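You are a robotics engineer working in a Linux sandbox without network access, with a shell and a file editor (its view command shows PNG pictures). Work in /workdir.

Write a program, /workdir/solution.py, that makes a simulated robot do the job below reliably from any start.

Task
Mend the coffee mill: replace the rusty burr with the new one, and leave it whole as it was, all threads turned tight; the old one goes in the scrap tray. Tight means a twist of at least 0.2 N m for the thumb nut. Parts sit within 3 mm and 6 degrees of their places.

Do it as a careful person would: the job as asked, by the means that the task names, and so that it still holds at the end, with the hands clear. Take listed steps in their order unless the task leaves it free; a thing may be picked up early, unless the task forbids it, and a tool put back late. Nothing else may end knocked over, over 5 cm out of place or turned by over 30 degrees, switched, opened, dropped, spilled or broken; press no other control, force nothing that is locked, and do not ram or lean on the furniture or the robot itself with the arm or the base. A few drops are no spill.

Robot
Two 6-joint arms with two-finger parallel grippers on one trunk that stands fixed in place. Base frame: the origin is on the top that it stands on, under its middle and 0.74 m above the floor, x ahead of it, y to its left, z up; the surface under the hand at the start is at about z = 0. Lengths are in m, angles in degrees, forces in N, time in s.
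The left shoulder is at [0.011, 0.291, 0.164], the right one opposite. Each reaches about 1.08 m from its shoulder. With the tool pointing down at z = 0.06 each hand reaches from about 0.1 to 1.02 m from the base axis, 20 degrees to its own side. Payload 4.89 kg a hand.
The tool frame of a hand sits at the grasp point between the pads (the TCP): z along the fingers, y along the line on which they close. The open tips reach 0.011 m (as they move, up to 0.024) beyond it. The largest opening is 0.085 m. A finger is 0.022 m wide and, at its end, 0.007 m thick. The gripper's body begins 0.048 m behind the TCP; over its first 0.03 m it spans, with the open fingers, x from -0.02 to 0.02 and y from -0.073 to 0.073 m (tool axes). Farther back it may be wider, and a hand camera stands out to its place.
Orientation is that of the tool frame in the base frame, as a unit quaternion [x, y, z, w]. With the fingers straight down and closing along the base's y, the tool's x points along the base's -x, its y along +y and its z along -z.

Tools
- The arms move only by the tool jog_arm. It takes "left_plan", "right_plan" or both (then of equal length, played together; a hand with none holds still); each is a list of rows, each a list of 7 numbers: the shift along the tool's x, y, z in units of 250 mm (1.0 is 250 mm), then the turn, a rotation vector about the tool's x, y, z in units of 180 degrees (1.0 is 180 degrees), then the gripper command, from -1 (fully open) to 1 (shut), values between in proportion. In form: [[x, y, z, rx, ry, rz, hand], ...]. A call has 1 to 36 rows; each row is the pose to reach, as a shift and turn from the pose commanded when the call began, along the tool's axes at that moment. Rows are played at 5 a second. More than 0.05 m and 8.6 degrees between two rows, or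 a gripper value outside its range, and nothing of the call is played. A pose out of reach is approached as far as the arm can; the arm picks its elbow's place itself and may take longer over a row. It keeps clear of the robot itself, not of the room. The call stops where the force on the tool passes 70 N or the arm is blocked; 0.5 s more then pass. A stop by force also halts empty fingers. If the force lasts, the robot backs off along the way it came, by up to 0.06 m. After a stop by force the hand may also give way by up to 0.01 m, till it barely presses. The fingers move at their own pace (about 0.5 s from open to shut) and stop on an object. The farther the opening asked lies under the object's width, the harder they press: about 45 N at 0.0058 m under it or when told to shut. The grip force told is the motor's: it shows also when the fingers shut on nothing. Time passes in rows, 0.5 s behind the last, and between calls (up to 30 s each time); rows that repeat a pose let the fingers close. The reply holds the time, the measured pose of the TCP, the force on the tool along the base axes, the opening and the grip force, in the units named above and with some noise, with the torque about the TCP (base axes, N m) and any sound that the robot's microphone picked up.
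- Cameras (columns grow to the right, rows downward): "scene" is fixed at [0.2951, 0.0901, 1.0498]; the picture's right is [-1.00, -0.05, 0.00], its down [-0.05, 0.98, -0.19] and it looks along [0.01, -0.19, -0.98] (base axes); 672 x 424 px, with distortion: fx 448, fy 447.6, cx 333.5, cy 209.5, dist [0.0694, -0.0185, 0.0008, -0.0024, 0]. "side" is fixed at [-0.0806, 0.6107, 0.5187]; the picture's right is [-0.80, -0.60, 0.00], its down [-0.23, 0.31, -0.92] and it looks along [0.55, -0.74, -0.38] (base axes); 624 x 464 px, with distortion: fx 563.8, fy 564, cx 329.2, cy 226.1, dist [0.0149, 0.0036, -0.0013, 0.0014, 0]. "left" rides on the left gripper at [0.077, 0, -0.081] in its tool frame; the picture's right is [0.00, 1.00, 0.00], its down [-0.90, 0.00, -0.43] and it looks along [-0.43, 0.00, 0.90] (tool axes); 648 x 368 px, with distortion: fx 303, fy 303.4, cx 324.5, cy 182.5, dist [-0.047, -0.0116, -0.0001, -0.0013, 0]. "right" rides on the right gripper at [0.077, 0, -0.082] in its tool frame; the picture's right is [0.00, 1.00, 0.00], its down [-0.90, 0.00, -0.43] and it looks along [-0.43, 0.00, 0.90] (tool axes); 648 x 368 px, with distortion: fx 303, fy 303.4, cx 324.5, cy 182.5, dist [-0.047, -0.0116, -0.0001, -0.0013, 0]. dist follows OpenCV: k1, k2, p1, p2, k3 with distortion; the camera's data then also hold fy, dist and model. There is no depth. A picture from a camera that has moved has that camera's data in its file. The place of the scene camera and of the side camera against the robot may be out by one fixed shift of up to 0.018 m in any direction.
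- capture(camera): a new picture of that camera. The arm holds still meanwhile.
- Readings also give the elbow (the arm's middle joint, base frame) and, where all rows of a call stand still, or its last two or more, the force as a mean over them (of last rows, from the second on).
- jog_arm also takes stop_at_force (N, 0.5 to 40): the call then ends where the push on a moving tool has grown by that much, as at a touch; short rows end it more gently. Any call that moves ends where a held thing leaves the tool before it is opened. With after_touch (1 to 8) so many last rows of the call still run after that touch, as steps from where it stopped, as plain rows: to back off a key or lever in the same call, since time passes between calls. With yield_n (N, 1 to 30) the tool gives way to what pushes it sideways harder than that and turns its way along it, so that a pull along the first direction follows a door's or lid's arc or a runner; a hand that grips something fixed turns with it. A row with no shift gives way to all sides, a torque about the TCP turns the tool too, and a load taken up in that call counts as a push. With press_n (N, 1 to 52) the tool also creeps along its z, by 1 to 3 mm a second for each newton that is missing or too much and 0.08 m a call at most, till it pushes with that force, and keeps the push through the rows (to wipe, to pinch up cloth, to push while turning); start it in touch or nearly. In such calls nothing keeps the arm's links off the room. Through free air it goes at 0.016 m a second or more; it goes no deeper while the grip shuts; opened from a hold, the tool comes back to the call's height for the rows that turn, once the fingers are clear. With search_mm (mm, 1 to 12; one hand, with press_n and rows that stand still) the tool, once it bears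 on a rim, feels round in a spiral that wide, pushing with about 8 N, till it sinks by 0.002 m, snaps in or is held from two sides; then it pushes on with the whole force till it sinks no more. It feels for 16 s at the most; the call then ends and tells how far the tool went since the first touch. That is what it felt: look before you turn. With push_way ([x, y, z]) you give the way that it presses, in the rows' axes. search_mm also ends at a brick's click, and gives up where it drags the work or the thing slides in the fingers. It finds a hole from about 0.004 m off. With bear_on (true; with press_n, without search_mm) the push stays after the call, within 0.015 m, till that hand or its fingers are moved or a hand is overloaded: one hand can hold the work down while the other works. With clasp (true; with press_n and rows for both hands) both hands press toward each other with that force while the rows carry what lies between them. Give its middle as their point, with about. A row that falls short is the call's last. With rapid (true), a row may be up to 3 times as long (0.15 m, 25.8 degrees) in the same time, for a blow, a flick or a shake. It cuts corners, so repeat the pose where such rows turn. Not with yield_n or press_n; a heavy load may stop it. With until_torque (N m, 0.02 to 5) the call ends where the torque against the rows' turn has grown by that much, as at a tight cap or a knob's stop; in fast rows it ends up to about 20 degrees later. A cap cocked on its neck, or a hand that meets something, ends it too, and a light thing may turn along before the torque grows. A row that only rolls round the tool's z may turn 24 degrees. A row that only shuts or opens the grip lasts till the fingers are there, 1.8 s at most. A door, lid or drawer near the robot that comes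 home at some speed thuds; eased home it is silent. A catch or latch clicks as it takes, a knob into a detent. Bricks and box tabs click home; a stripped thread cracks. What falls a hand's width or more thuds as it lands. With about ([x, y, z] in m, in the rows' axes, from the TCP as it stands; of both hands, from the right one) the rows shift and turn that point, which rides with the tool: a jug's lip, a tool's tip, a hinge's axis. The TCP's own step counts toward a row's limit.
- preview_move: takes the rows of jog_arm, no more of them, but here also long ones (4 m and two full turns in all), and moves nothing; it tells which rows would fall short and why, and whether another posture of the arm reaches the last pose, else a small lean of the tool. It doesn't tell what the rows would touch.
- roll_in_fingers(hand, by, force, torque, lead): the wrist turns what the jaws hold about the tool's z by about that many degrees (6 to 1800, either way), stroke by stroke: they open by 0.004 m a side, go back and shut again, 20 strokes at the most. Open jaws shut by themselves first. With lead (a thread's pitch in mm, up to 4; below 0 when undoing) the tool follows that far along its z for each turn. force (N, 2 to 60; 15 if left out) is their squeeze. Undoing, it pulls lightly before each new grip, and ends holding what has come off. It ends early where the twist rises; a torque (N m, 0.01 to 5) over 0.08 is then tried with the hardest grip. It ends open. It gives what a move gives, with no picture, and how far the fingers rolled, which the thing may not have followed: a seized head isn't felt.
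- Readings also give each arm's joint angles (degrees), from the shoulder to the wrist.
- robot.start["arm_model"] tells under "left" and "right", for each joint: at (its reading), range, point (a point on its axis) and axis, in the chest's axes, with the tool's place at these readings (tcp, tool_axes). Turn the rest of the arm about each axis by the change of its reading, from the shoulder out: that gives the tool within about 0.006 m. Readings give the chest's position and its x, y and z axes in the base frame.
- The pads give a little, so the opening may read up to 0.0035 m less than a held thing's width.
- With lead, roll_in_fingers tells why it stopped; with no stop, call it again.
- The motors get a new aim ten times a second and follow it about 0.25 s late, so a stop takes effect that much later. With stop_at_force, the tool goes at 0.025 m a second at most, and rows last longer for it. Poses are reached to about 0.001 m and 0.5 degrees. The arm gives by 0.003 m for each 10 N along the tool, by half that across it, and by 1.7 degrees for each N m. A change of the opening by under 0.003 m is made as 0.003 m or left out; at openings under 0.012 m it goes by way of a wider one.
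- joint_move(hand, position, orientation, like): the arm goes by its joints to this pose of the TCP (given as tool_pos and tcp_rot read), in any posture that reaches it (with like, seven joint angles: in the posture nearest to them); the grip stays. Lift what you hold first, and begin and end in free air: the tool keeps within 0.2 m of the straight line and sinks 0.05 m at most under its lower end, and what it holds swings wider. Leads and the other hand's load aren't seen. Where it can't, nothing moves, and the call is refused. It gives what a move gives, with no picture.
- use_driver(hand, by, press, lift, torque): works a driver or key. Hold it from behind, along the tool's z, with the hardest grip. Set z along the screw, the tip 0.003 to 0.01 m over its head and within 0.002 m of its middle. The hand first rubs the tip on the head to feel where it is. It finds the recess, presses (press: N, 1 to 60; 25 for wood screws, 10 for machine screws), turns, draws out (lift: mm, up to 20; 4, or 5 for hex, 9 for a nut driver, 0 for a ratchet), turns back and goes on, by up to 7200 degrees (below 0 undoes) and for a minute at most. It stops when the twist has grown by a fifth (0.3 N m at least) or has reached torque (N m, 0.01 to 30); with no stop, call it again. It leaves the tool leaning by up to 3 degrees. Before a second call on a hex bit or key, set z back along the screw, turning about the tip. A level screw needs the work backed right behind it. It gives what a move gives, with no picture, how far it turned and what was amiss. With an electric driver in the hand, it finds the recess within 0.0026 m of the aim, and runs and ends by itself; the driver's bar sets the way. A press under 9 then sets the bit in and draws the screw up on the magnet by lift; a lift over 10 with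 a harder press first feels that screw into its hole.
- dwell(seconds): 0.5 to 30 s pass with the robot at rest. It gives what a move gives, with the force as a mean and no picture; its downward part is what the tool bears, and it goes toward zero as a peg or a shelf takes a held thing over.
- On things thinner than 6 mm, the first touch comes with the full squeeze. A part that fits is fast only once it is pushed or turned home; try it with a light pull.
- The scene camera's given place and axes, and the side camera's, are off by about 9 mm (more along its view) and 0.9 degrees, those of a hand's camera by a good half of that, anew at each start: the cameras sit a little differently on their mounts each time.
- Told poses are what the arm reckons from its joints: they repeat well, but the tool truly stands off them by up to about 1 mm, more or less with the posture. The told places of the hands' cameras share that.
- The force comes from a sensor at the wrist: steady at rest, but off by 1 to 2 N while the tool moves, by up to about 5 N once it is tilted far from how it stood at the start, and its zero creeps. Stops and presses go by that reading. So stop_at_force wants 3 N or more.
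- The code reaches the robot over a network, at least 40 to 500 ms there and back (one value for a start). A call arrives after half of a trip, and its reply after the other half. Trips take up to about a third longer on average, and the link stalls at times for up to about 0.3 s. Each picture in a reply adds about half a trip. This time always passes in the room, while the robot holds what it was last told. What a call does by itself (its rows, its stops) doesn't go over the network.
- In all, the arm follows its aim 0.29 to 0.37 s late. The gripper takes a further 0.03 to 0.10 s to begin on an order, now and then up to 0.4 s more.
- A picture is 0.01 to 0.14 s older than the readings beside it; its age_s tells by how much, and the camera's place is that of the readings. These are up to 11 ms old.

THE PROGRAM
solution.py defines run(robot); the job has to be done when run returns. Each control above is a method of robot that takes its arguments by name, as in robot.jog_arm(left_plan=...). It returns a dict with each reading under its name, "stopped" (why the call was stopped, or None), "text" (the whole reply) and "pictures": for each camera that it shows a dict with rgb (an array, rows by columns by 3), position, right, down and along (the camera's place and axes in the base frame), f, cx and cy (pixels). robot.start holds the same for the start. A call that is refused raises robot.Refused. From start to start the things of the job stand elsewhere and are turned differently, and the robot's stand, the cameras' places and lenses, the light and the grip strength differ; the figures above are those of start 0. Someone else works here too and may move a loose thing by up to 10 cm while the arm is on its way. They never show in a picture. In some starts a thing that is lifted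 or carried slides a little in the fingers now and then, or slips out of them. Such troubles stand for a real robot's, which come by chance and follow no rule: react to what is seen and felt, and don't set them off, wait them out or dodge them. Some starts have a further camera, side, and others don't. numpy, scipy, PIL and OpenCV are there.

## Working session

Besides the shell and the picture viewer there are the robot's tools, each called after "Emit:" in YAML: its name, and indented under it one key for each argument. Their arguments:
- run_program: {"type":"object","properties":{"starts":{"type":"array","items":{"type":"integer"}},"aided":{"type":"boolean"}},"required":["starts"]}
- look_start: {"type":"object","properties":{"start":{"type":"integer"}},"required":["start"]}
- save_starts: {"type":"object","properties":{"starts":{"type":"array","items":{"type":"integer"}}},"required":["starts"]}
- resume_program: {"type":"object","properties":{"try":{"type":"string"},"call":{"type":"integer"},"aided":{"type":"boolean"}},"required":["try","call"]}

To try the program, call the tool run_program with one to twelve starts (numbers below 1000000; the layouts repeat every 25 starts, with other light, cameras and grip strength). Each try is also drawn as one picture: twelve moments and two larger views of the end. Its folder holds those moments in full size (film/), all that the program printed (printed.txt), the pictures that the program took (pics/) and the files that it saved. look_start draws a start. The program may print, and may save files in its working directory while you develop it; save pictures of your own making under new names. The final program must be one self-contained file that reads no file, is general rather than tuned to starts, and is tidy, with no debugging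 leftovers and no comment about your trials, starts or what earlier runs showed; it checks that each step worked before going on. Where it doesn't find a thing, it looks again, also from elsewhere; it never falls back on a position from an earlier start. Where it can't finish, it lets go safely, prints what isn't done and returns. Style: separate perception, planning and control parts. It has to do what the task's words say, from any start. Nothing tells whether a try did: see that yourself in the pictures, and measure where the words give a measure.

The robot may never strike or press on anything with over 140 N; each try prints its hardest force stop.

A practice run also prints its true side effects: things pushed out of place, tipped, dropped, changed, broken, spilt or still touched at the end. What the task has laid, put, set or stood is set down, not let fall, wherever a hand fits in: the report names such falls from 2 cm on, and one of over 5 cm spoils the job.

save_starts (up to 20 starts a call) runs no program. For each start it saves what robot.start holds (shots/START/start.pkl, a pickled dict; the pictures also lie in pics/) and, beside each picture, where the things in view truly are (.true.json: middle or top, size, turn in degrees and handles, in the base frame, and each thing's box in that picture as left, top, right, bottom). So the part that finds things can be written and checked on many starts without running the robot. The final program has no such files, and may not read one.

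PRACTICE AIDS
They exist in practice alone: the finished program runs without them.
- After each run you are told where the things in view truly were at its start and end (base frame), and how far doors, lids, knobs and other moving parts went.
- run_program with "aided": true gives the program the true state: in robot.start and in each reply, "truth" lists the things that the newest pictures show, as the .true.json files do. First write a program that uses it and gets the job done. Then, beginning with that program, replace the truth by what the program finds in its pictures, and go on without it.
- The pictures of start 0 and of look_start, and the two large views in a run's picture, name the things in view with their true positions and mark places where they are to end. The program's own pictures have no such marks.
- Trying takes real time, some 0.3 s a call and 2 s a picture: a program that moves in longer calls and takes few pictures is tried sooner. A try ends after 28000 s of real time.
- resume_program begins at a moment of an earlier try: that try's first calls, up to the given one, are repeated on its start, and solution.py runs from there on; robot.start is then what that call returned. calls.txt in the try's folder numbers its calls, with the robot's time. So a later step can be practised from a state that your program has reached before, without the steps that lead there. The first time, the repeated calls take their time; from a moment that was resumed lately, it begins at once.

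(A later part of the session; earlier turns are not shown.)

View /tmp/m0.png

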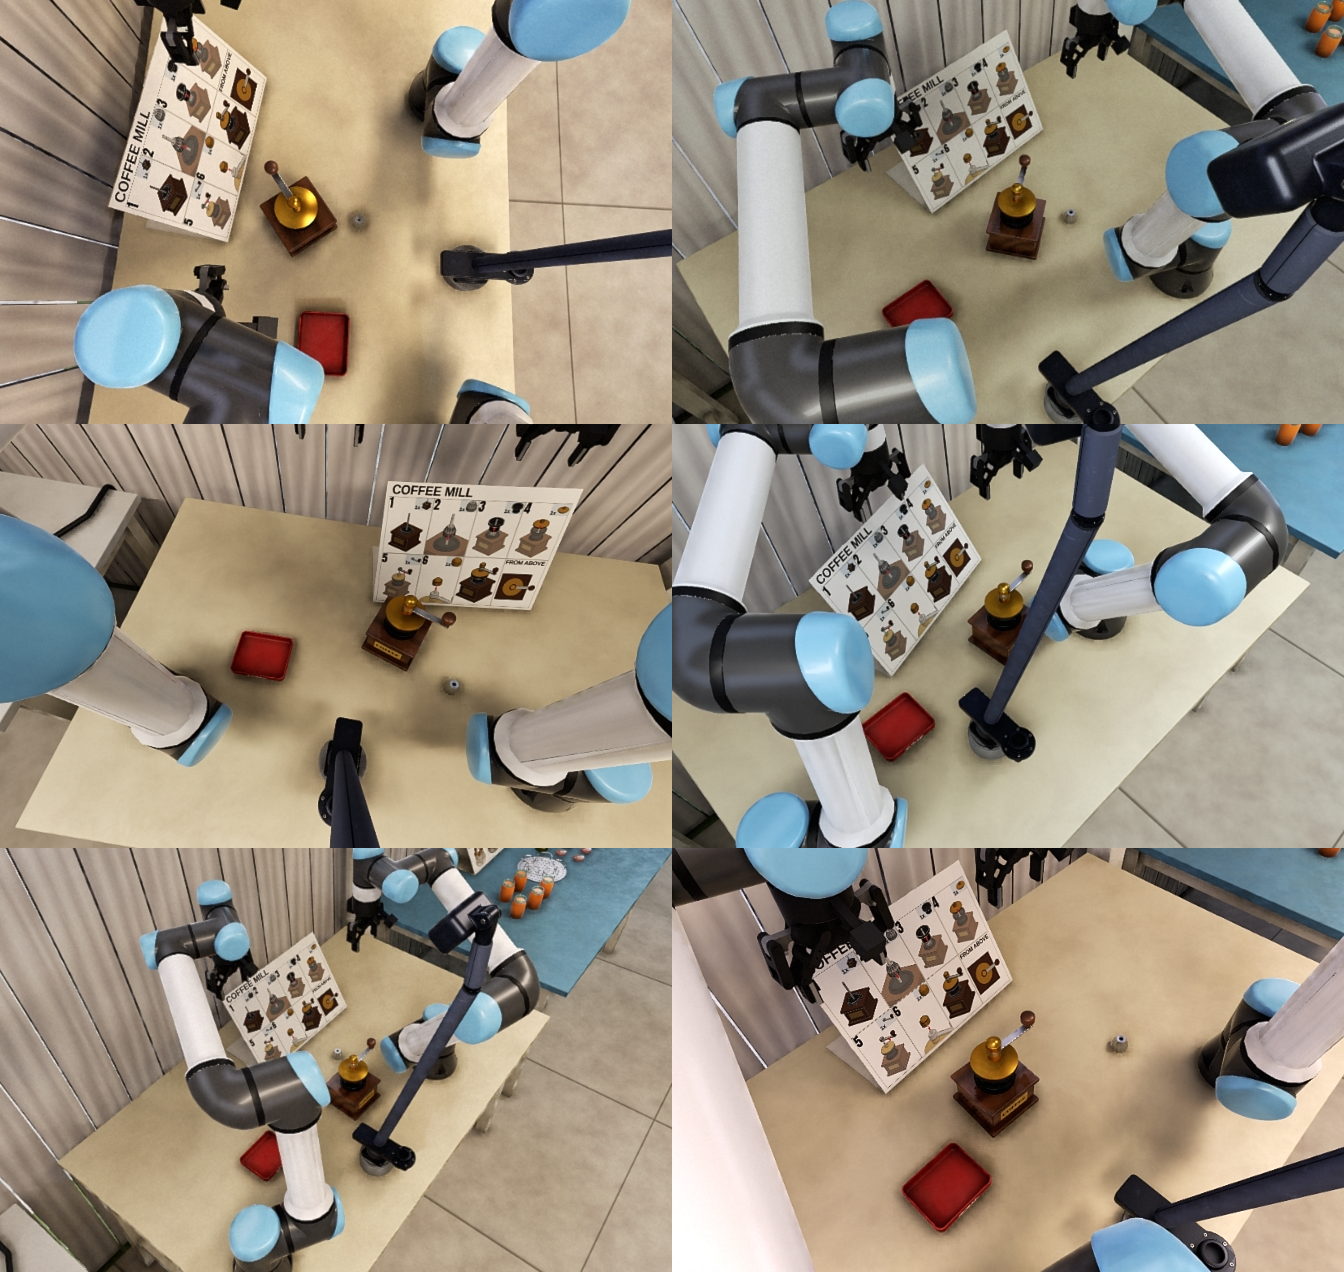

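View /tmp/m1.png

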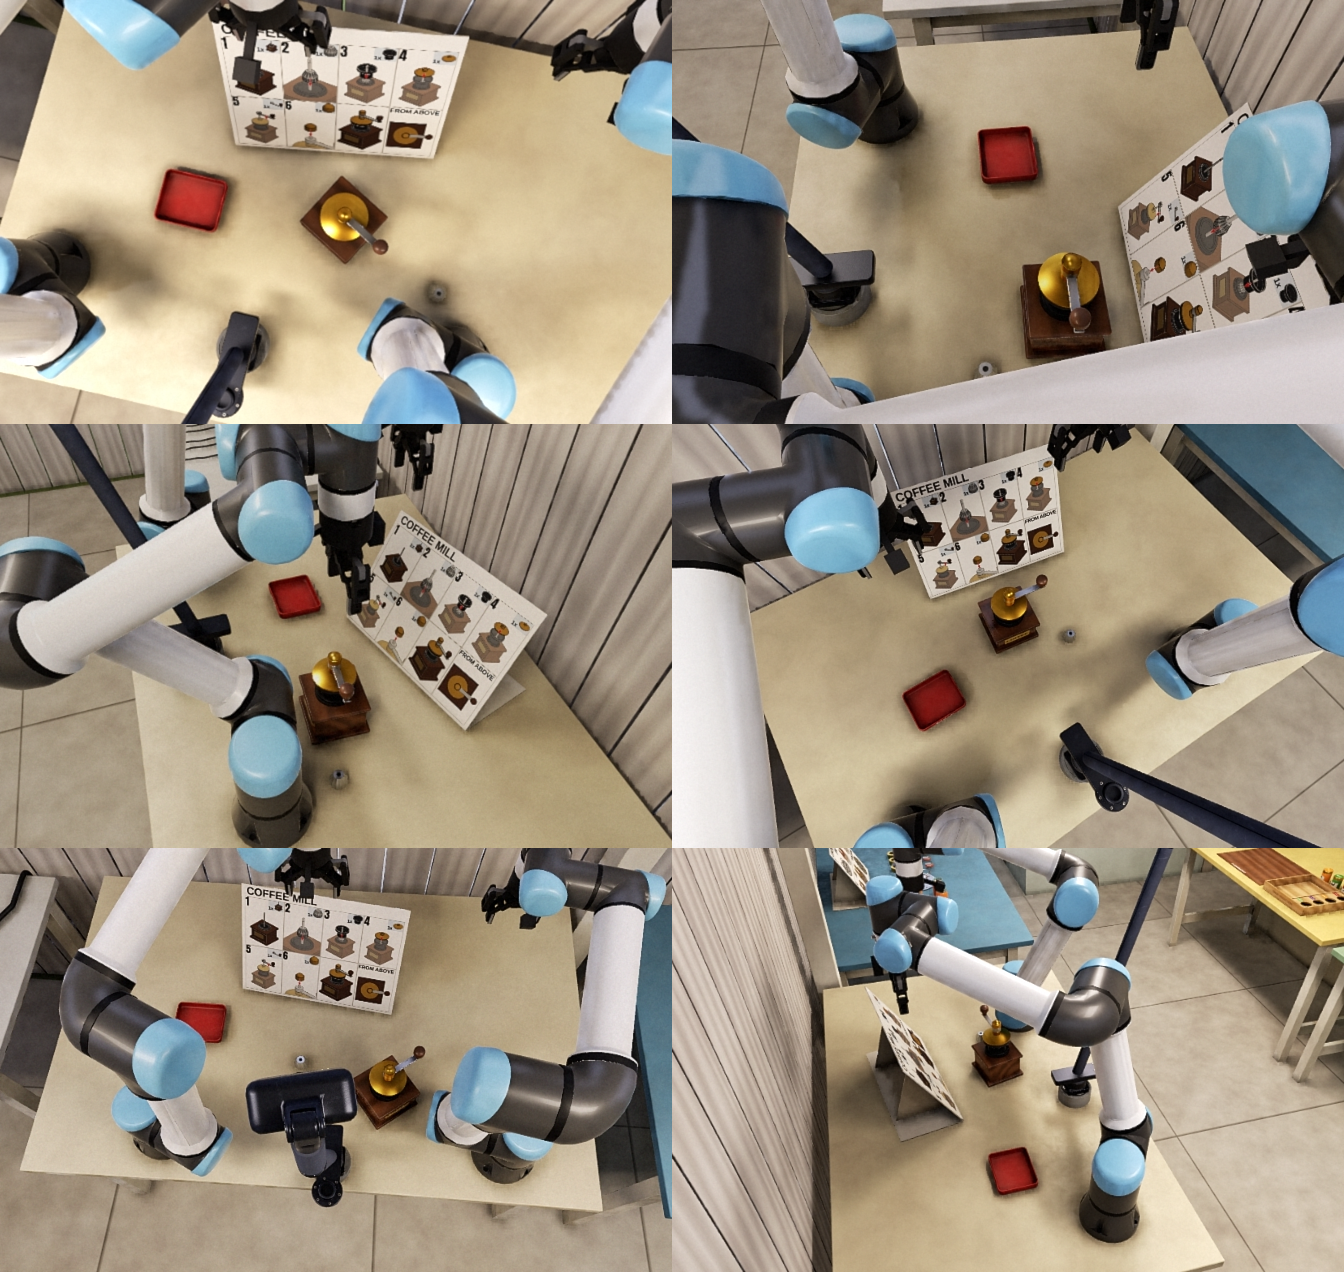

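View /tmp/m2.png

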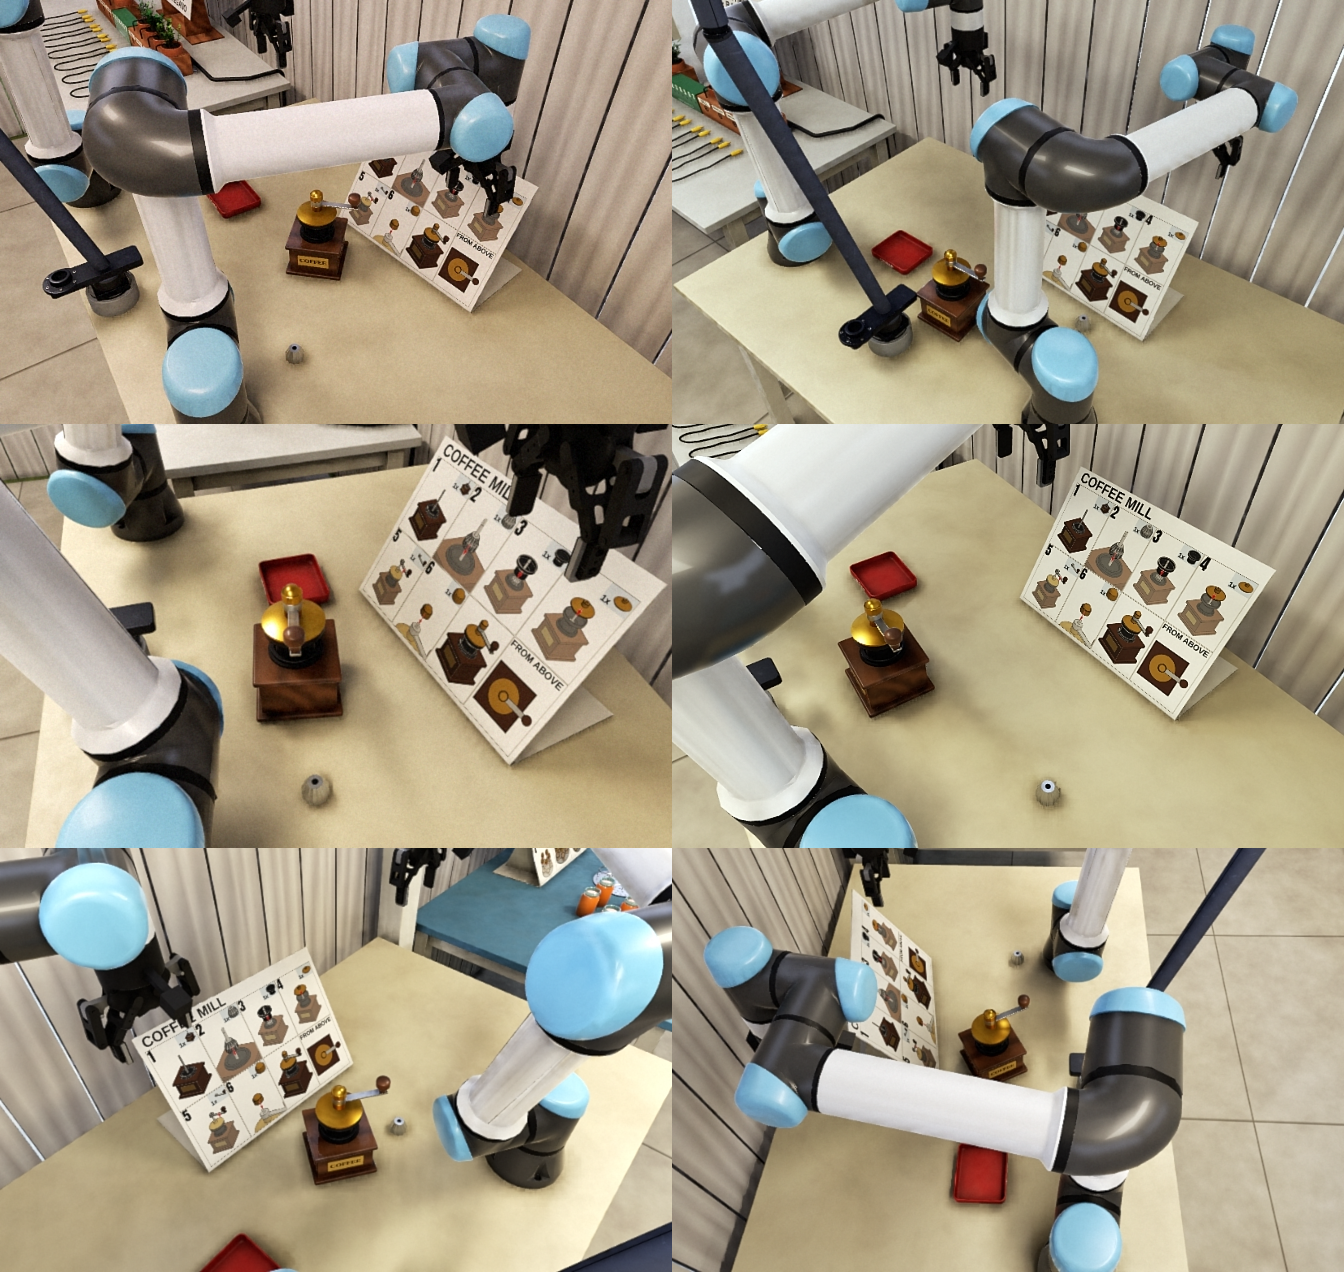

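Emit:
save_starts:
  starts: [20,21,22,23,24,25,26,27,28,29,30,31,32,33,34,35,36,37,38,39]

```text
shots/20: start.pkl, pics/000_scene.true.json, pics/000_right.true.json, pics/000_left.true.json, pics/000_side.true.json
shots/21: start.pkl, pics/000_scene.true.json, pics/000_right.true.json, pics/000_left.true.json, pics/000_side.true.json
shots/22: start.pkl, pics/000_scene.true.json, pics/000_right.true.json, pics/000_left.true.json, pics/000_side.true.json
shots/23: start.pkl, pics/000_scene.true.json, pics/000_right.true.json, pics/000_left.true.json, pics/000_side.true.json
shots/24: start.pkl, pics/000_scene.true.json, pics/000_right.true.json, pics/000_left.true.json, pics/000_side.true.json
shots/25: start.pkl, pics/000_scene.true.json, pics/000_right.true.json, pics/000_left.true.json, pics/000_side.true.json
shots/26: start.pkl, pics/000_scene.true.json, pics/000_right.true.json, pics/000_left.true.json, pics/000_side.true.json
shots/27: start.pkl, pics/000_scene.true.json, pics/000_right.true.json, pics/000_left.true.json, pics/000_side.true.json
shots/28: start.pkl, pics/000_scene.true.json, pics/000_right.true.json, pics/000_left.true.json, pics/000_side.true.json
shots/29: start.pkl, pics/000_scene.true.json, pics/000_right.true.json, pics/000_left.true.json, pics/000_side.true.json
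shots/30: start.pkl, pics/000_scene.true.json, pics/000_right.true.json, pics/000_left.true.json, pics/000_side.true.json
shots/31: start.pkl, pics/000_scene.true.json, pics/000_right.true.json, pics/000_left.true.json, pics/000_side.true.json
shots/32: start.pkl, pics/000_scene.true.json, pics/000_right.true.json, pics/000_left.true.json, pics/000_side.true.json
shots/33: start.pkl, pics/000_scene.true.json, pics/000_right.true.json, pics/000_left.true.json, pics/000_side.true.json
shots/34: start.pkl, pics/000_scene.true.json, pics/000_right.true.json, pics/000_left.true.json, pics/000_side.true.json
shots/35: start.pkl, pics/000_scene.true.json, pics/000_right.true.json, pics/000_left.true.json, pics/000_side.true.json
shots/36: start.pkl, pics/000_scene.true.json, pics/000_right.true.json, pics/000_left.true.json, pics/000_side.true.json
shots/37: start.pkl, pics/000_scene.true.json, pics/000_right.true.json, pics/000_left.true.json, pics/000_side.true.json
shots/38: start.pkl, pics/000_scene.true.json, pics/000_right.true.json, pics/000_left.true.json, pics/000_side.true.json
shots/39: start.pkl, pics/000_scene.true.json, pics/000_right.true.json, pics/000_left.true.json, pics/000_side.true.json
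```

```bash
cd /workdir; python3 -c "
import pickle,json,glob
for s in range(40):
    d=pickle.load(open(f'shots/{s}/start.pkl','rb'))
    T={}
    for f in glob.glob(f'shots/{s}/pics/*.true.json'):
        for t in json.load(open(f))['things']:
            if 'centre' in t or t['name'] not in T: T[t['name']]=t
    g=lambda n:(T[n].get('centre',T[n].get('top'))[:2],T[n]['yaw']) if n in T else None
    print(s,'mill',g('coffee mill box'),'burr',g('new burr'),'tray',g('scrap tray'),'leaf',g('leaflet'),[n for n in T if n not in ('coffee mill box','new burr','scrap tray','leaflet','thumb nut','mill crank','mill hopper','hopper cover')], d['pictures']['left']['f'], d['pictures']['left']['rgb'].shape)
"
python3 -c "
from PIL import Image
W=Image.new('RGB',(648*2,368*3))
for i,(s,c) in enumerate([(3,'right'),(4,'right'),(8,'right'),(10,'left'),(15,'right'),(3,'left')]):
    im=Image.open(f'/workdir/shots/{s}/pics/000_{c}.png').rotate(180)
    W.paste(im,((i%2)*648,(i//2)*368))
W.save('/tmp/m0.png')
"
```

```text
0 mill ([0.381, -0.091], -53.0) burr ([0.244, -0.097], -157.0) tray ([0.31, 0.18], -90.0) leaf ([0.611, -0.25], -97.0) [] 303.0 (368, 648, 3)
1 mill ([0.386, -0.182], -52.0) burr ([0.336, -0.321], 129.0) tray ([0.36, 0.13], -90.0) leaf ([0.687, -0.252], -84.0) [] 303.0 (368, 648, 3)
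2 mill ([0.316, -0.086], -110.0) burr ([0.214, -0.231], 68.0) tray ([0.21, 0.23], -90.0) leaf ([0.538, -0.214], -83.0) [] 303.0 (368, 648, 3)
3 mill ([0.173, -0.205], -83.0) burr ([0.17, -0.333], -76.0) tray ([0.16, 0.13], -90.0) leaf ([0.429, -0.11], -73.0) [] 303.0 (368, 648, 3)
4 mill ([0.189, -0.14], -94.0) burr ([0.332, -0.251], -90.0) tray ([0.26, 0.18], -90.0) leaf ([0.549, -0.251], -92.0) [] 303.0 (368, 648, 3)
5 mill ([0.377, -0.014], -94.0) burr ([0.272, -0.3], 130.0) tray ([0.31, 0.18], -90.0) leaf ([0.661, -0.068], -86.0) [] 303.0 (368, 648, 3)
6 mill ([0.29, -0.137], -119.0) burr ([0.192, -0.359], 125.0) tray ([0.26, 0.18], -90.0) leaf ([0.526, -0.069], -81.0) [] 303.0 (368, 648, 3)
7 mill ([0.363, -0.077], -92.0) burr ([0.233, -0.155], 2.0) tray ([0.31, 0.28], -90.0) leaf ([0.588, -0.08], -94.0) [] 303.0 (368, 648, 3)
8 mill ([0.239, -0.248], -93.0) burr ([0.198, -0.4], -76.0) tray ([0.26, 0.13], -90.0) leaf ([0.52, -0.146], -73.0) [] 303.0 (368, 648, 3)
9 mill ([0.388, -0.038], -98.0) burr ([0.273, -0.163], 156.0) tray ([0.31, 0.23], -90.0) leaf ([0.632, -0.115], -99.0) [] 303.0 (368, 648, 3)
10 mill ([0.184, -0.124], -53.0) burr ([0.264, 0.097], 113.0) tray ([0.36, 0.38], -90.0) leaf ([0.545, 0.06], -97.0) [] 303.0 (368, 648, 3)
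11 mill ([0.2, -0.182], -77.0) burr ([0.217, -0.347], -151.0) tray ([0.26, 0.23], -90.0) leaf ([0.48, -0.18], -81.0) [] 303.0 (368, 648, 3)
12 mill ([0.436, -0.132], -42.0) burr ([0.254, -0.343], -52.0) tray ([0.36, 0.18], -90.0) leaf ([0.685, -0.226], -81.0) [] 303.0 (368, 648, 3)
13 mill ([0.146, -0.064], -87.0) burr ([0.303, -0.325], 66.0) tray ([0.21, 0.18], -90.0) leaf ([0.458, -0.254], -94.0) [] 303.0 (368, 648, 3)
14 mill ([0.264, -0.112], -100.0) burr ([0.246, -0.295], -154.0) tray ([0.31, 0.13], -90.0) leaf ([0.561, -0.102], -78.0) [] 303.0 (368, 648, 3)
15 mill ([0.241, -0.047], -93.0) burr ([0.344, -0.399], 130.0) tray ([0.36, 0.23], -90.0) leaf ([0.694, -0.194], -85.0) [] 303.0 (368, 648, 3)
16 mill ([0.348, -0.181], -125.0) burr ([0.29, -0.31], 83.0) tray ([0.31, 0.13], -90.0) leaf ([0.594, -0.194], -94.0) [] 303.0 (368, 648, 3)
17 mill ([0.252, -0.063], -151.0) burr ([0.205, -0.402], -124.0) tray ([0.26, 0.23], -90.0) leaf ([0.505, -0.174], -80.0) [] 303.0 (368, 648, 3)
18 mill ([0.284, -0.235], -109.0) burr ([0.074, -0.094], -67.0) tray ([0.21, 0.23], -90.0) leaf ([0.55, -0.196], -95.0) [] 303.0 (368, 648, 3)
19 mill ([0.301, -0.127], -61.0) burr ([0.138, -0.1], 127.0) tray ([0.26, 0.23], -90.0) leaf ([0.537, -0.006], -84.0) [] 303.0 (368, 648, 3)
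20 mill ([0.269, -0.154], -69.0) burr ([0.048, -0.24], -161.0) tray ([0.26, 0.18], -90.0) leaf ([0.511, -0.101], -88.0) [] 303.0 (368, 648, 3)
21 mill ([0.347, -0.085], -83.0) burr ([0.22, -0.196], 112.0) tray ([0.31, 0.23], -90.0) leaf ([0.636, -0.003], -79.0) [] 303.0 (368, 648, 3)
22 mill ([0.209, -0.077], -148.0) burr ([0.266, -0.206], 57.0) tray ([0.21, 0.23], -90.0) leaf ([0.549, -0.195], -90.0) [] 303.0 (368, 648, 3)
23 mill ([0.244, -0.189], -62.0) burr ([0.271, -0.011], 57.0) tray ([0.31, 0.23], -90.0) leaf ([0.658, -0.179], -93.0) [] 303.0 (368, 648, 3)
24 mill ([0.274, -0.146], -114.0) burr ([0.2, -0.285], 127.0) tray ([0.21, 0.23], -90.0) leaf ([0.52, -0.152], -80.0) [] 303.0 (368, 648, 3)
25 mill ([0.381, -0.091], -53.0) burr ([0.244, -0.097], -157.0) tray ([0.31, 0.18], -90.0) leaf ([0.611, -0.25], -97.0) [] 303.0 (368, 648, 3)
26 mill ([0.386, -0.182], -52.0) burr ([0.336, -0.321], 129.0) tray ([0.36, 0.13], -90.0) leaf ([0.687, -0.252], -84.0) [] 303.0 (368, 648, 3)
27 mill ([0.316, -0.086], -110.0) burr ([0.214, -0.231], 68.0) tray ([0.21, 0.23], -90.0) leaf ([0.538, -0.214], -83.0) [] 303.0 (368, 648, 3)
28 mill ([0.173, -0.205], -83.0) burr ([0.17, -0.333], -76.0) tray ([0.16, 0.13], -90.0) leaf ([0.429, -0.11], -73.0) [] 303.0 (368, 648, 3)
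29 mill ([0.189, -0.14], -94.0) burr ([0.332, -0.251], -90.0) tray ([0.26, 0.18], -90.0) leaf ([0.549, -0.251], -92.0) [] 303.0 (368, 648, 3)
30 mill ([0.377, -0.014], -94.0) burr ([0.272, -0.3], 130.0) tray ([0.31, 0.18], -90.0) leaf ([0.661, -0.068], -86.0) [] 303.0 (368, 648, 3)
31 mill ([0.29, -0.137], -119.0) burr ([0.192, -0.359], 125.0) tray ([0.26, 0.18], -90.0) leaf ([0.526, -0.069], -81.0) [] 303.0 (368, 648, 3)
32 mill ([0.363, -0.077], -92.0) burr ([0.233, -0.155], 2.0) tray ([0.31, 0.28], -90.0) leaf ([0.588, -0.08], -94.0) [] 303.0 (368, 648, 3)
33 mill ([0.239, -0.248], -93.0) burr ([0.198, -0.4], -76.0) tray ([0.26, 0.13], -90.0) leaf ([0.52, -0.146], -73.0) [] 303.0 (368, 648, 3)
34 mill ([0.388, -0.038], -98.0) burr ([0.273, -0.163], 156.0) tray ([0.31, 0.23], -90.0) leaf ([0.632, -0.115], -99.0) [] 303.0 (368, 648, 3)
35 mill ([0.184, -0.124], -53.0) burr ([0.264, 0.097], 113.0) tray ([0.36, 0.38], -90.0) leaf ([0.545, 0.06], -97.0) [] 303.0 (368, 648, 3)
36 mill ([0.2, -0.182], -77.0) burr ([0.217, -0.347], -151.0) tray ([0.26, 0.23], -90.0) leaf ([0.48, -0.18], -81.0) [] 303.0 (368, 648, 3)
37 mill ([0.436, -0.132], -42.0) burr ([0.254, -0.343], -52.0) tray ([0.36, 0.18], -90.0) leaf ([0.685, -0.226], -81.0) [] 303.0 (368, 648, 3)
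38 mill ([0.146, -0.064], -87.0) burr ([0.303, -0.325], 66.0) tray ([0.21, 0.18], -90.0) leaf ([0.458, -0.254], -94.0) [] 303.0 (368, 648, 3)
39 mill ([0.264, -0.112], -100.0) burr ([0.246, -0.295], -154.0) tray ([0.31, 0.13], -90.0) leaf ([0.561, -0.101], -78.0) [] 303.0 (368, 648, 3)
```

View /tmp/m0.png

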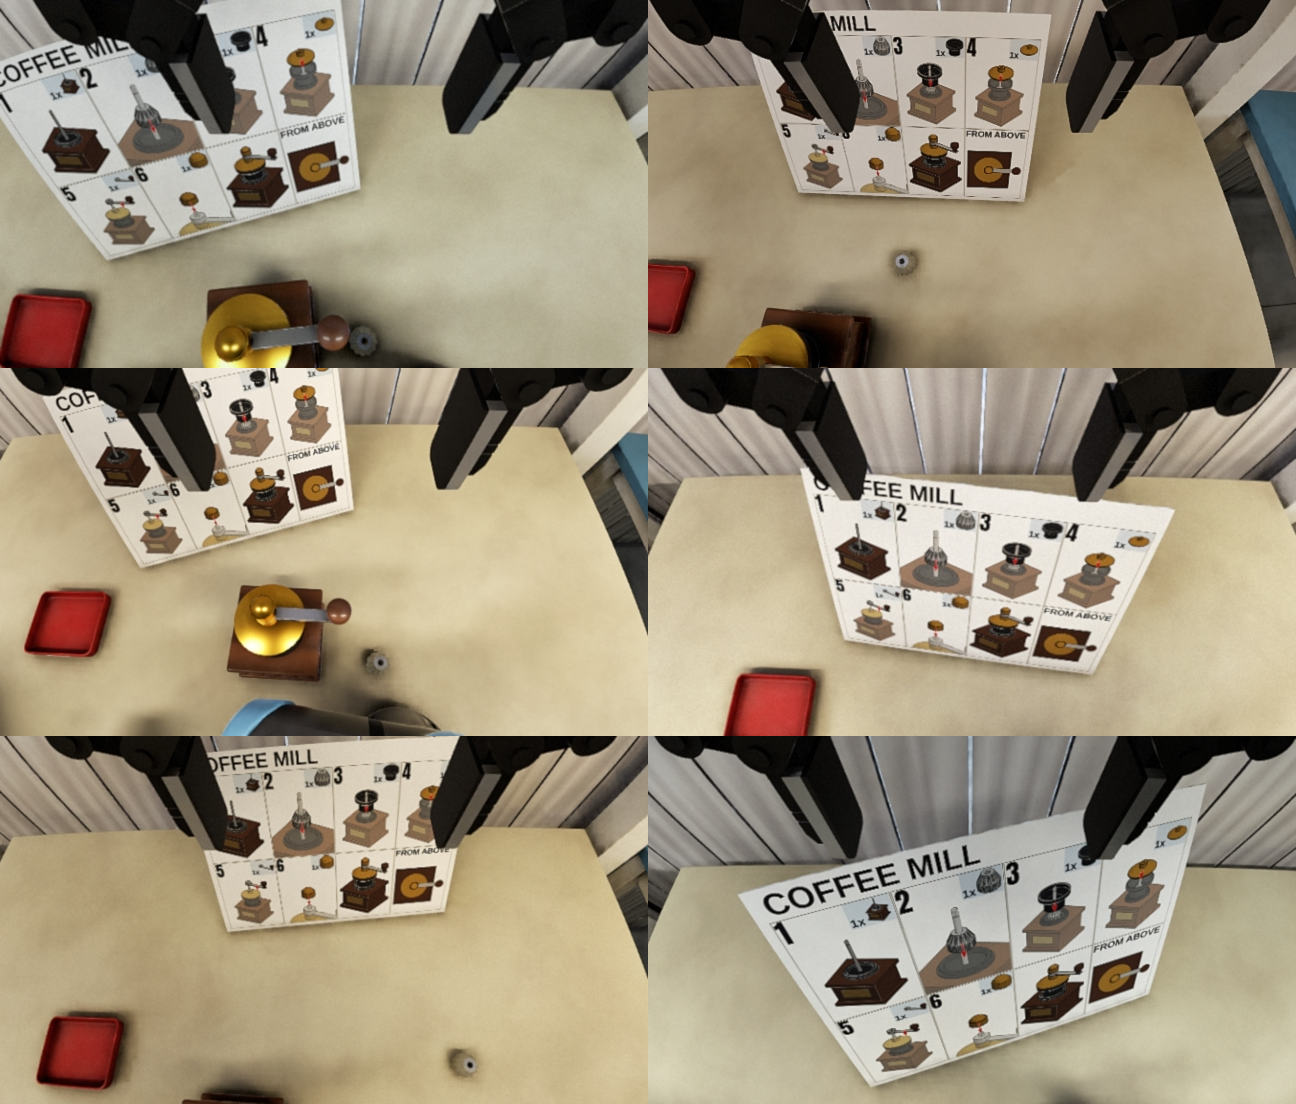

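```bash
mkdir -p /workdir/dev; cd /workdir; cat > dev/lib0.py <<'EOF'
import numpy as np, cv2, pickle
from scipy.spatial.transform import Rotation as Rot

def pose(r, hand):
    return np.array(r[hand+'_tool_pos'], float), Rot.from_quat(r[hand+'_tcp_rot']).as_matrix()

def down(yaw):
    return Rot.from_euler('z', yaw, degrees=True).as_matrix() @ np.diag([-1., 1, -1])

class Bot:
    def __init__(s, robot):
        s.robot = robot; s.r = robot.start; s.grip = {'left': -1., 'right': -1.}
    def show(s, tag, hand='right'):
        r = s.r
        print(tag, 't', r['time'], 'p', r[hand+'_tool_pos'], 'F', r[hand+'_wrist_force'], 'T', r[hand+'_ft_torque'], 'w', r[hand+'_gripper_width'], 'g', r[hand+'_grasp_force'], 'q', r[hand+'_joint angles'], 'stop', r['stopped'])
    def rows(s, hand, p, R, step=0.04, turn=8, n=None):
        p0, R0 = pose(s.r, hand)
        if p is None: p = p0
        if R is None: R = R0
        d = R0.T @ (np.array(p) - p0); w = Rot.from_matrix(R0.T @ R).as_rotvec(degrees=True)
        n = n or max(1, int(np.ceil(max(np.linalg.norm(d)/step, np.linalg.norm(w)/turn))))
        return [[*(d*k/n/0.25), *(w*k/n/180), s.grip[hand]] for k in range(1, n+1)]
    def jog(s, hand, rows, **kw):
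        s.r = s.robot.jog_arm(**{hand+'_plan': [[float(v) for v in r] for r in rows]}, **kw)
        return s.r
    def move(s, hand, p=None, R=None, step=0.04, turn=8, **kw):
        p0, R0 = pose(s.r, hand)
        if p is None: p = p0
        if R is None: R = R0
        for _ in range(6):
            rows = s.rows(hand, p, R, step, turn)
            s.jog(hand, rows[:36], **kw)
            if len(rows) <= 36 or s.r['stopped']: break
        return s.r
    def width(s, hand, w, n=1):
        s.grip[hand] = float(np.clip(1 - 2*w/0.085, -1, 1))
        return s.jog(hand, [[0]*6+[s.grip[hand]]]*n)
    def snap(s, cam):
        r = s.robot.capture(camera=cam)
        return r

CAM_P = np.array([0.077, 0, -0.082])
CAM_R = np.array([[0, 1, 0], [-0.9025, 0, -0.4306], [-0.4306, 0, 0.9025]]).T
def look_pose(target, dist, az, el):
    """camera looks along azimuth az, pitched down by el"""
    a, e = np.radians(az), np.radians(el)
    along = np.array([np.cos(a)*np.cos(e), np.sin(a)*np.cos(e), -np.sin(e)])
    right = np.array([-np.sin(a), np.cos(a), 0])
    dn = np.cross(along, right)
    C = np.stack([right, dn, along], 1)
    R = C @ CAM_R.T
    R = Rot.from_matrix(R).as_matrix()
    return np.array(target) - dist*along - R @ CAM_P, R
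def truth(r):
    return {t['name']: t for t in r.get('truth', []) if 'centre' in t}
EOF
cat > dev/e1.py <<'EOF'
def run(robot):
    b = Bot(robot)
    print(robot.start.get('truth'))
    print([a for a in dir(robot) if not a.startswith('_')])
    m = np.array([0.241, -0.047, 0])
    L = np.array([0.694, -0.194, 0.133])
    b.move('left', [0.45, 0.4, 0.4]); print(b.r['text']); print(list(b.r), list(b.r['pictures']))
    for dy, dz in [(0.1, 0.05), (-0.1, 0.05), (-0.1, -0.06), (0.1, -0.06)]:
        p, R = look_pose(L + [dz*0.7 - dy*0.087, dy, dz], 0.2, 5, 40)
        rows = b.rows('right', p, R)
        print(robot.preview_move(right_plan=[[float(v) for v in r] for r in rows[:36]]))
        b.move('right', p, R); b.show('leaf')
        r = b.snap('right')
    print(r['text'], list(r))
    b.move('right', [0.5, -0.3, 0.35], down(0))
    for az, el, d, z in [(90, 64, 0.22, 0.18), (90, 89, 0.17, 0.18), (140, 30, 0.2, 0.17), (140, 5, 0.2, 0.17), (140, 0, 0.2, 0.115)]:
        p, R = look_pose(m + [0, 0, z], d, az, el)
        b.move('right', p, R); b.show('mill')
        b.snap('right')
EOF
cat dev/lib0.py dev/e1.py > solution.py
```

```text
(no output)
```

Emit:
run_program:
  starts: [15]
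  aided: true

```text
start 15: the program ran to its end; ended at 23 s after 24 calls; force stops 0; side effects: none; picture: runs/003_start15/film.png
truly, at the start (base frame, m): coffee mill box middle [0.241, -0.047, 0.096], turned -93.0 degrees; new burr middle [0.344, -0.399, 0.014], turned 130.0 degrees; mill hopper middle [0.241, -0.047, 0.116], turned -93.0 degrees; hopper cover middle [0.241, -0.047, 0.152], turned -93.0 degrees; mill crank middle [0.239, -0.089, 0.186], turned -93.0 degrees; thumb nut middle [0.241, -0.047, 0.193], turned -93.0 degrees; scrap tray top [0.36, 0.23, 0.004], turned -90.0 degrees; scrap tray middle [0.36, 0.23, 0.011], turned -90.0 degrees; leaflet middle [0.694, -0.194, 0.133], turned -85.0 degrees
truly, at the end (base frame, m): coffee mill box middle [0.241, -0.047, 0.096], turned -93.0 degrees; new burr middle [0.344, -0.399, 0.014], turned 130.0 degrees; mill hopper middle [0.241, -0.047, 0.116], turned -93.0 degrees; hopper cover middle [0.241, -0.047, 0.152], turned -93.0 degrees; mill crank middle [0.239, -0.089, 0.186], turned -93.0 degrees; thumb nut middle [0.241, -0.047, 0.193], turned -93.0 degrees; scrap tray top [0.36, 0.23, 0.004], turned -90.0 degrees; scrap tray middle [0.36, 0.23, 0.011], turned -90.0 degrees; leaflet middle [0.694, -0.194, 0.133], turned -85.0 degrees
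 0, 'foot_top_z': [0.0, 0.022]}], 'pictures': {}}
leaf t 7.8 p [0.6113, -0.2983, 0.1595] F [0.0, 2.6, 1.0] T [-0.35, 0.07, -0.12] w 0.0851 g 0.1 q [-2.5, 6.9, 0.0, 122.4, 153.7, 87.1, -6.8] stop None
{'stopped': None, 'text': 'every row is in reach', 'every row is in reach': '', 'truth': [{'name': 'coffee mill box', 'centre': [0.241, -0.047, 0.096], 'size': [0.128, 0.128, 0.192], 'yaw': -93.0, 'tilt': 0, 'foot_top_z': [0.0, 0.192]}, {'name': 'new burr', 'centre': [0.344, -0.399, 0.014], 'size': [0.037, 0.037, 0.028], 'yaw': 130.0, 'tilt': 0, 'foot_top_z': [0.0, 0.028]}, {'name': 'mill hopper', 'centre': [0.241, -0.047, 0.116], 'size': [0.086, 0.086, 0.052], 'yaw': -93.0, 'tilt': 0, 'foot_top_z': [0.09, 0.142]}, {'name': 'hopper cover', 'centre': [0.241, -0.047, 0.152], 'size': [0.088, 0.088, 0.033], 'yaw': -93.0, 'tilt': 0, 'foot_top_z': [0.135, 0.168]}, {'name': 'mill crank', 'centre': [0.239, -0.089, 0.186], 'size': [0.11, 0.027, 0.037], 'yaw': -93.0, 'tilt': 0, 'foot_top_z': [0.168, 0.205]}, {'name': 'thumb nut', 'centre': [0.241, -0.047, 0.193], 'size': [0.028, 0.028, 0.022], 'yaw': -93.0, 'tilt': 0, 'foot_top_z': [0.182, 0.204]}, {'name': 'scrap tray', 'top': [0.36, 0.23, 0.004], 'size': [0.12, 0.1], 'yaw': -90.0}, {'name': 'leaflet', 'centre': [0.694, -0.194, 0.133], 'size': [0.42, 0.193, 0.265], 'yaw': -85.0, 'tilt': 0, 'foot_top_z': [0.0, 0.265]}, {'name': 'scrap tray', 'centre': [0.36, 0.23, 0.011], 'size': [0.13, 0.11, 0.022], 'yaw': -90.0, 'tilt': 0, 'foot_top_z': [0.0, 0.022]}], 'pictures': {}}
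leaf t 9.8 p [0.5934, -0.0973, 0.1586] F [-0.5, 2.5, 1.5] T [-0.34, 0.0, -0.13] w 0.0851 g 0.1 q [21.3, 15.3, 0.0, 111.3, 150.1, 96.4, 14.9] stop None
taken ['stopped', 'text', 'taken', 'truth', 'pictures']
mill t 15.4 p [0.2425, -0.0647, 0.2952] F [0.1, -0.1, 0.0] T [0.02, 0.01, -0.01] w 0.0851 g 0.2 q [43.2, -15.6, 0.0, 110.9, 95.3, 90.0, -46.7] stop None
mill t 17.0 p [0.2407, -0.0137, 0.2441] F [0.0, 0.4, 0.5] T [-0.04, 0.03, 0.01] w 0.0851 g 0.0 q [55.9, 6.0, 0.0, 96.8, 82.3, 103.3, -32.0] stop None
mill t 19.8 p [0.2893, -0.088, 0.2463] F [0.0, -1.8, 0.0] T [0.24, -0.01, -0.15] w 0.0851 g 0.2 q [17.1, -11.5, 0.0, 116.3, 85.1, 61.3, -127.8] stop None
mill t 21.4 p [0.3096, -0.1045, 0.2115] F [0.5, -1.8, 0.7] T [0.13, -0.05, -0.19] w 0.0851 g 0.1 q [6.5, 1.9, 0.0, 115.2, 67.4, 51.3, -152.0] stop None
mill t 22.7 p [0.3116, -0.1068, 0.1495] F [1.1, -2.0, 0.9] T [0.11, -0.05, -0.16] w 0.0851 g 0.1 q [5.3, 9.8, 0.0, 119.0, 72.9, 50.4, -156.4] stop None
```

```bash
cd /workdir; ls runs/003_start15 runs/003_start15/*/; cat runs/003_start15/calls.txt | cut -c1-200; cut -c1-400 runs/003_start15/printed.txt | head -50
```

```text
runs/003_start15:
calls.txt
film
film.png
pics
printed.txt
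solution.py

runs/003_start15/film/:
00_0s.png
01_0s.png
02_6s.png
03_6s.png
04_6s.png
05_12s.png
06_12s.png
07_20s.png
08_20s.png
09_20s.png
10_23s.png
11_23s.png

runs/003_start15/pics/:
000_left.json
000_left.png
000_right.json
000_right.png
000_scene.json
000_scene.png
000_side.json
000_side.png
004_right.json
004_right.png
008_right.json
008_right.png
011_right.json
011_right.png
014_right.json
014_right.png
018_right.json
018_right.png
020_right.json
020_right.png
023_right.json
023_right.png
025_right.json
025_right.png
027_right.json
027_right.png
1 1.9 s jog_arm
2 2.0 s preview_move
3 4.3 s jog_arm
4 4.3 s capture
5 4.4 s preview_move
6 6.1 s jog_arm
7 6.2 s capture
8 6.3 s preview_move
9 7.8 s jog_arm
10 7.8 s capture
11 7.9 s preview_move
12 9.8 s jog_arm
13 9.9 s capture
14 12.2 s jog_arm
15 15.4 s jog_arm
16 15.5 s capture
17 17.0 s jog_arm
18 17.1 s capture
19 19.8 s jog_arm
20 19.9 s capture
21 21.4 s jog_arm
22 21.5 s capture
23 22.7 s jog_arm
24 22.8 s capture
[{'name': 'coffee mill box', 'centre': [0.241, -0.047, 0.096], 'size': [0.128, 0.128, 0.192], 'yaw': -93.0, 'tilt': 0, 'foot_top_z': [0.0, 0.192]}, {'name': 'new burr', 'centre': [0.344, -0.399, 0.014], 'size': [0.037, 0.037, 0.028], 'yaw': 130.0, 'tilt': 0, 'foot_top_z': [0.0, 0.028]}, {'name': 'mill hopper', 'centre': [0.241, -0.047, 0.116], 'size': [0.086, 0.086, 0.052], 'yaw': -93.0, 'tilt': 0
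['Refused', 'start']
time: 1.9
left_tool_pos: [0.4499, 0.3998, 0.4]
left_tcp_rot: [0.0, 1.0, -0.002, 0.001]
left_wrist_force: [0.4, 0.1, -0.1]
left_ft_torque: [-0.01, 0.06, 0.01]
left_gripper_width: 0.0851
left_grasp_force: 0.1
left_joint angles: [-17.3, -16.4, 0.0, 96.0, 79.7, 89.8, -17.3]
left_elbow: [-0.0519, 0.3781, 0.572]
right_tool_pos: [0.4394, -0.18, 0.4463]
right_tcp_rot: [0.0, 1.0, 0.0, 0.001]
right_wrist_force: [-0.1, 0.2, 0.2]
right_ft_torque: [-0.03, -0.02, 0.0]
right_gripper_width: 0.0851
right_grasp_force: 0.1
right_joint angles: [14.9, -6.8, 0.0, 81.7, 74.9, 90.0, 14.9]
right_elbow: [0.0101, -0.426, 0.586]
left joints allow a turn about the tool's z of: [150.0, -190.0]
chest position: [0.0, -0.0001, 0.1639]
chest axes: [[1.0, 0.0001, 0.0], [-0.0001, 1.0, 0.0], [0.0, 0.0, 1.0]]
['stopped', 'text', 'time', 'left_tool_pos', 'left_tcp_rot', 'left_wrist_force', 'left_ft_torque', 'left_gripper_width', 'left_grasp_force', 'left_joint angles', 'left_elbow', 'right_tool_pos', 'right_tcp_rot', 'right_wrist_force', 'right_ft_torque', 'right_gripper_width', 'right_grasp_force', 'right_joint angles', 'right_elbow', "left joints allow a turn about the tool's z of", 'chest position', 
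{'stopped': None, 'text': 'every row is in reach', 'every row is in reach': '', 'truth': [{'name': 'coffee mill box', 'centre': [0.241, -0.047, 0.096], 'size': [0.128, 0.128, 0.192], 'yaw': -93.0, 'tilt': 0, 'foot_top_z': [0.0, 0.192]}, {'name': 'new burr', 'centre': [0.344, -0.399, 0.014], 'size': [0.037, 0.037, 0.028], 'yaw': 130.0, 'tilt': 0, 'foot_top_z': [0.0, 0.028]}, {'name': 'mill hopper',
leaf t 4.3 p [0.6709, -0.0991, 0.2685] F [0.0, 2.2, 1.2] T [-0.32, 0.05, -0.12] w 0.0851 g 0.1 q [18.6, 16.5, 0.0, 91.6, 131.6, 95.8, 12.6] stop None
{'stopped': None, 'text': 'every row is in reach', 'every row is in reach': '', 'truth': [{'name': 'coffee mill box', 'centre': [0.241, -0.047, 0.096], 'size': [0.128, 0.128, 0.192], 'yaw': -93.0, 'tilt': 0, 'foot_top_z': [0.0, 0.192]}, {'name': 'new burr', 'centre': [0.344, -0.399, 0.014], 'size': [0.037, 0.037, 0.028], 'yaw': 130.0, 'tilt': 0, 'foot_top_z': [0.0, 0.028]}, {'name': 'mill hopper',
leaf t 6.1 p [0.6904, -0.2981, 0.268] F [0.2, 2.7, 1.0] T [-0.37, 0.1, -0.16] w 0.0851 g 0.0 q [-2.5, 9.0, 0.0, 101.5, 135.0, 86.4, -7.0] stop None
{'stopped': None, 'text': 'every row is in reach', 'every row is in reach': '', 'truth': [{'name': 'coffee mill box', 'centre': [0.241, -0.047, 0.096], 'size': [0.128, 0.128, 0.192], 'yaw': -93.0, 'tilt': 0, 'foot_top_z': [0.0, 0.192]}, {'name': 'new burr', 'centre': [0.344, -0.399, 0.014], 'size': [0.037, 0.037, 0.028], 'yaw': 130.0, 'tilt': 0, 'foot_top_z': [0.0, 0.028]}, {'name': 'mill hopper',
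leaf t 7.8 p [0.6113, -0.2983, 0.1595] F [0.0, 2.6, 1.0] T [-0.35, 0.07, -0.12] w 0.0851 g 0.1 q [-2.5, 6.9, 0.0, 122.4, 153.7, 87.1, -6.8] stop None
{'stopped': None, 'text': 'every row is in reach', 'every row is in reach': '', 'truth': [{'name': 'coffee mill box', 'centre': [0.241, -0.047, 0.096], 'size': [0.128, 0.128, 0.192], 'yaw': -93.0, 'tilt': 0, 'foot_top_z': [0.0, 0.192]}, {'name': 'new burr', 'centre': [0.344, -0.399, 0.014], 'size': [0.037, 0.037, 0.028], 'yaw': 130.0, 'tilt': 0, 'foot_top_z': [0.0, 0.028]}, {'name': 'mill hopper',
leaf t 9.8 p [0.5934, -0.0973, 0.1586] F [-0.5, 2.5, 1.5] T [-0.34, 0.0, -0.13] w 0.0851 g 0.1 q [21.3, 15.3, 0.0, 111.3, 150.1, 96.4, 14.9] stop None
taken ['stopped', 'text', 'taken', 'truth', 'pictures']
mill t 15.4 p [0.2425, -0.0647, 0.2952] F [0.1, -0.1, 0.0] T [0.02, 0.01, -0.01] w 0.0851 g 0.2 q [43.2, -15.6, 0.0, 110.9, 95.3, 90.0, -46.7] stop None
mill t 17.0 p [0.2407, -0.0137, 0.2441] F [0.0, 0.4, 0.5] T [-0.04, 0.03, 0.01] w 0.0851 g 0.0 q [55.9, 6.0, 0.0, 96.8, 82.3, 103.3, -32.0] stop None
mill t 19.8 p [0.2893, -0.088, 0.2463] F [0.0, -1.8, 0.0] T [0.24, -0.01, -0.15] w 0.0851 g 0.2 q [17.1, -11.5, 0.0, 116.3, 85.1, 61.3, -127.8] stop None
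mill t 21.4 p [0.3096, -0.1045, 0.2115] F [0.5, -1.8, 0.7] T [0.13, -0.05, -0.19] w 0.0851 g 0.1 q [6.5, 1.9, 0.0, 115.2, 67.4, 51.3, -152.0] stop None
mill t 22.7 p [0.3116, -0.1068, 0.1495] F [1.1, -2.0, 0.9] T [0.11, -0.05, -0.16] w 0.0851 g 0.1 q [5.3, 9.8, 0.0, 119.0, 72.9, 50.4, -156.4] stop None
```

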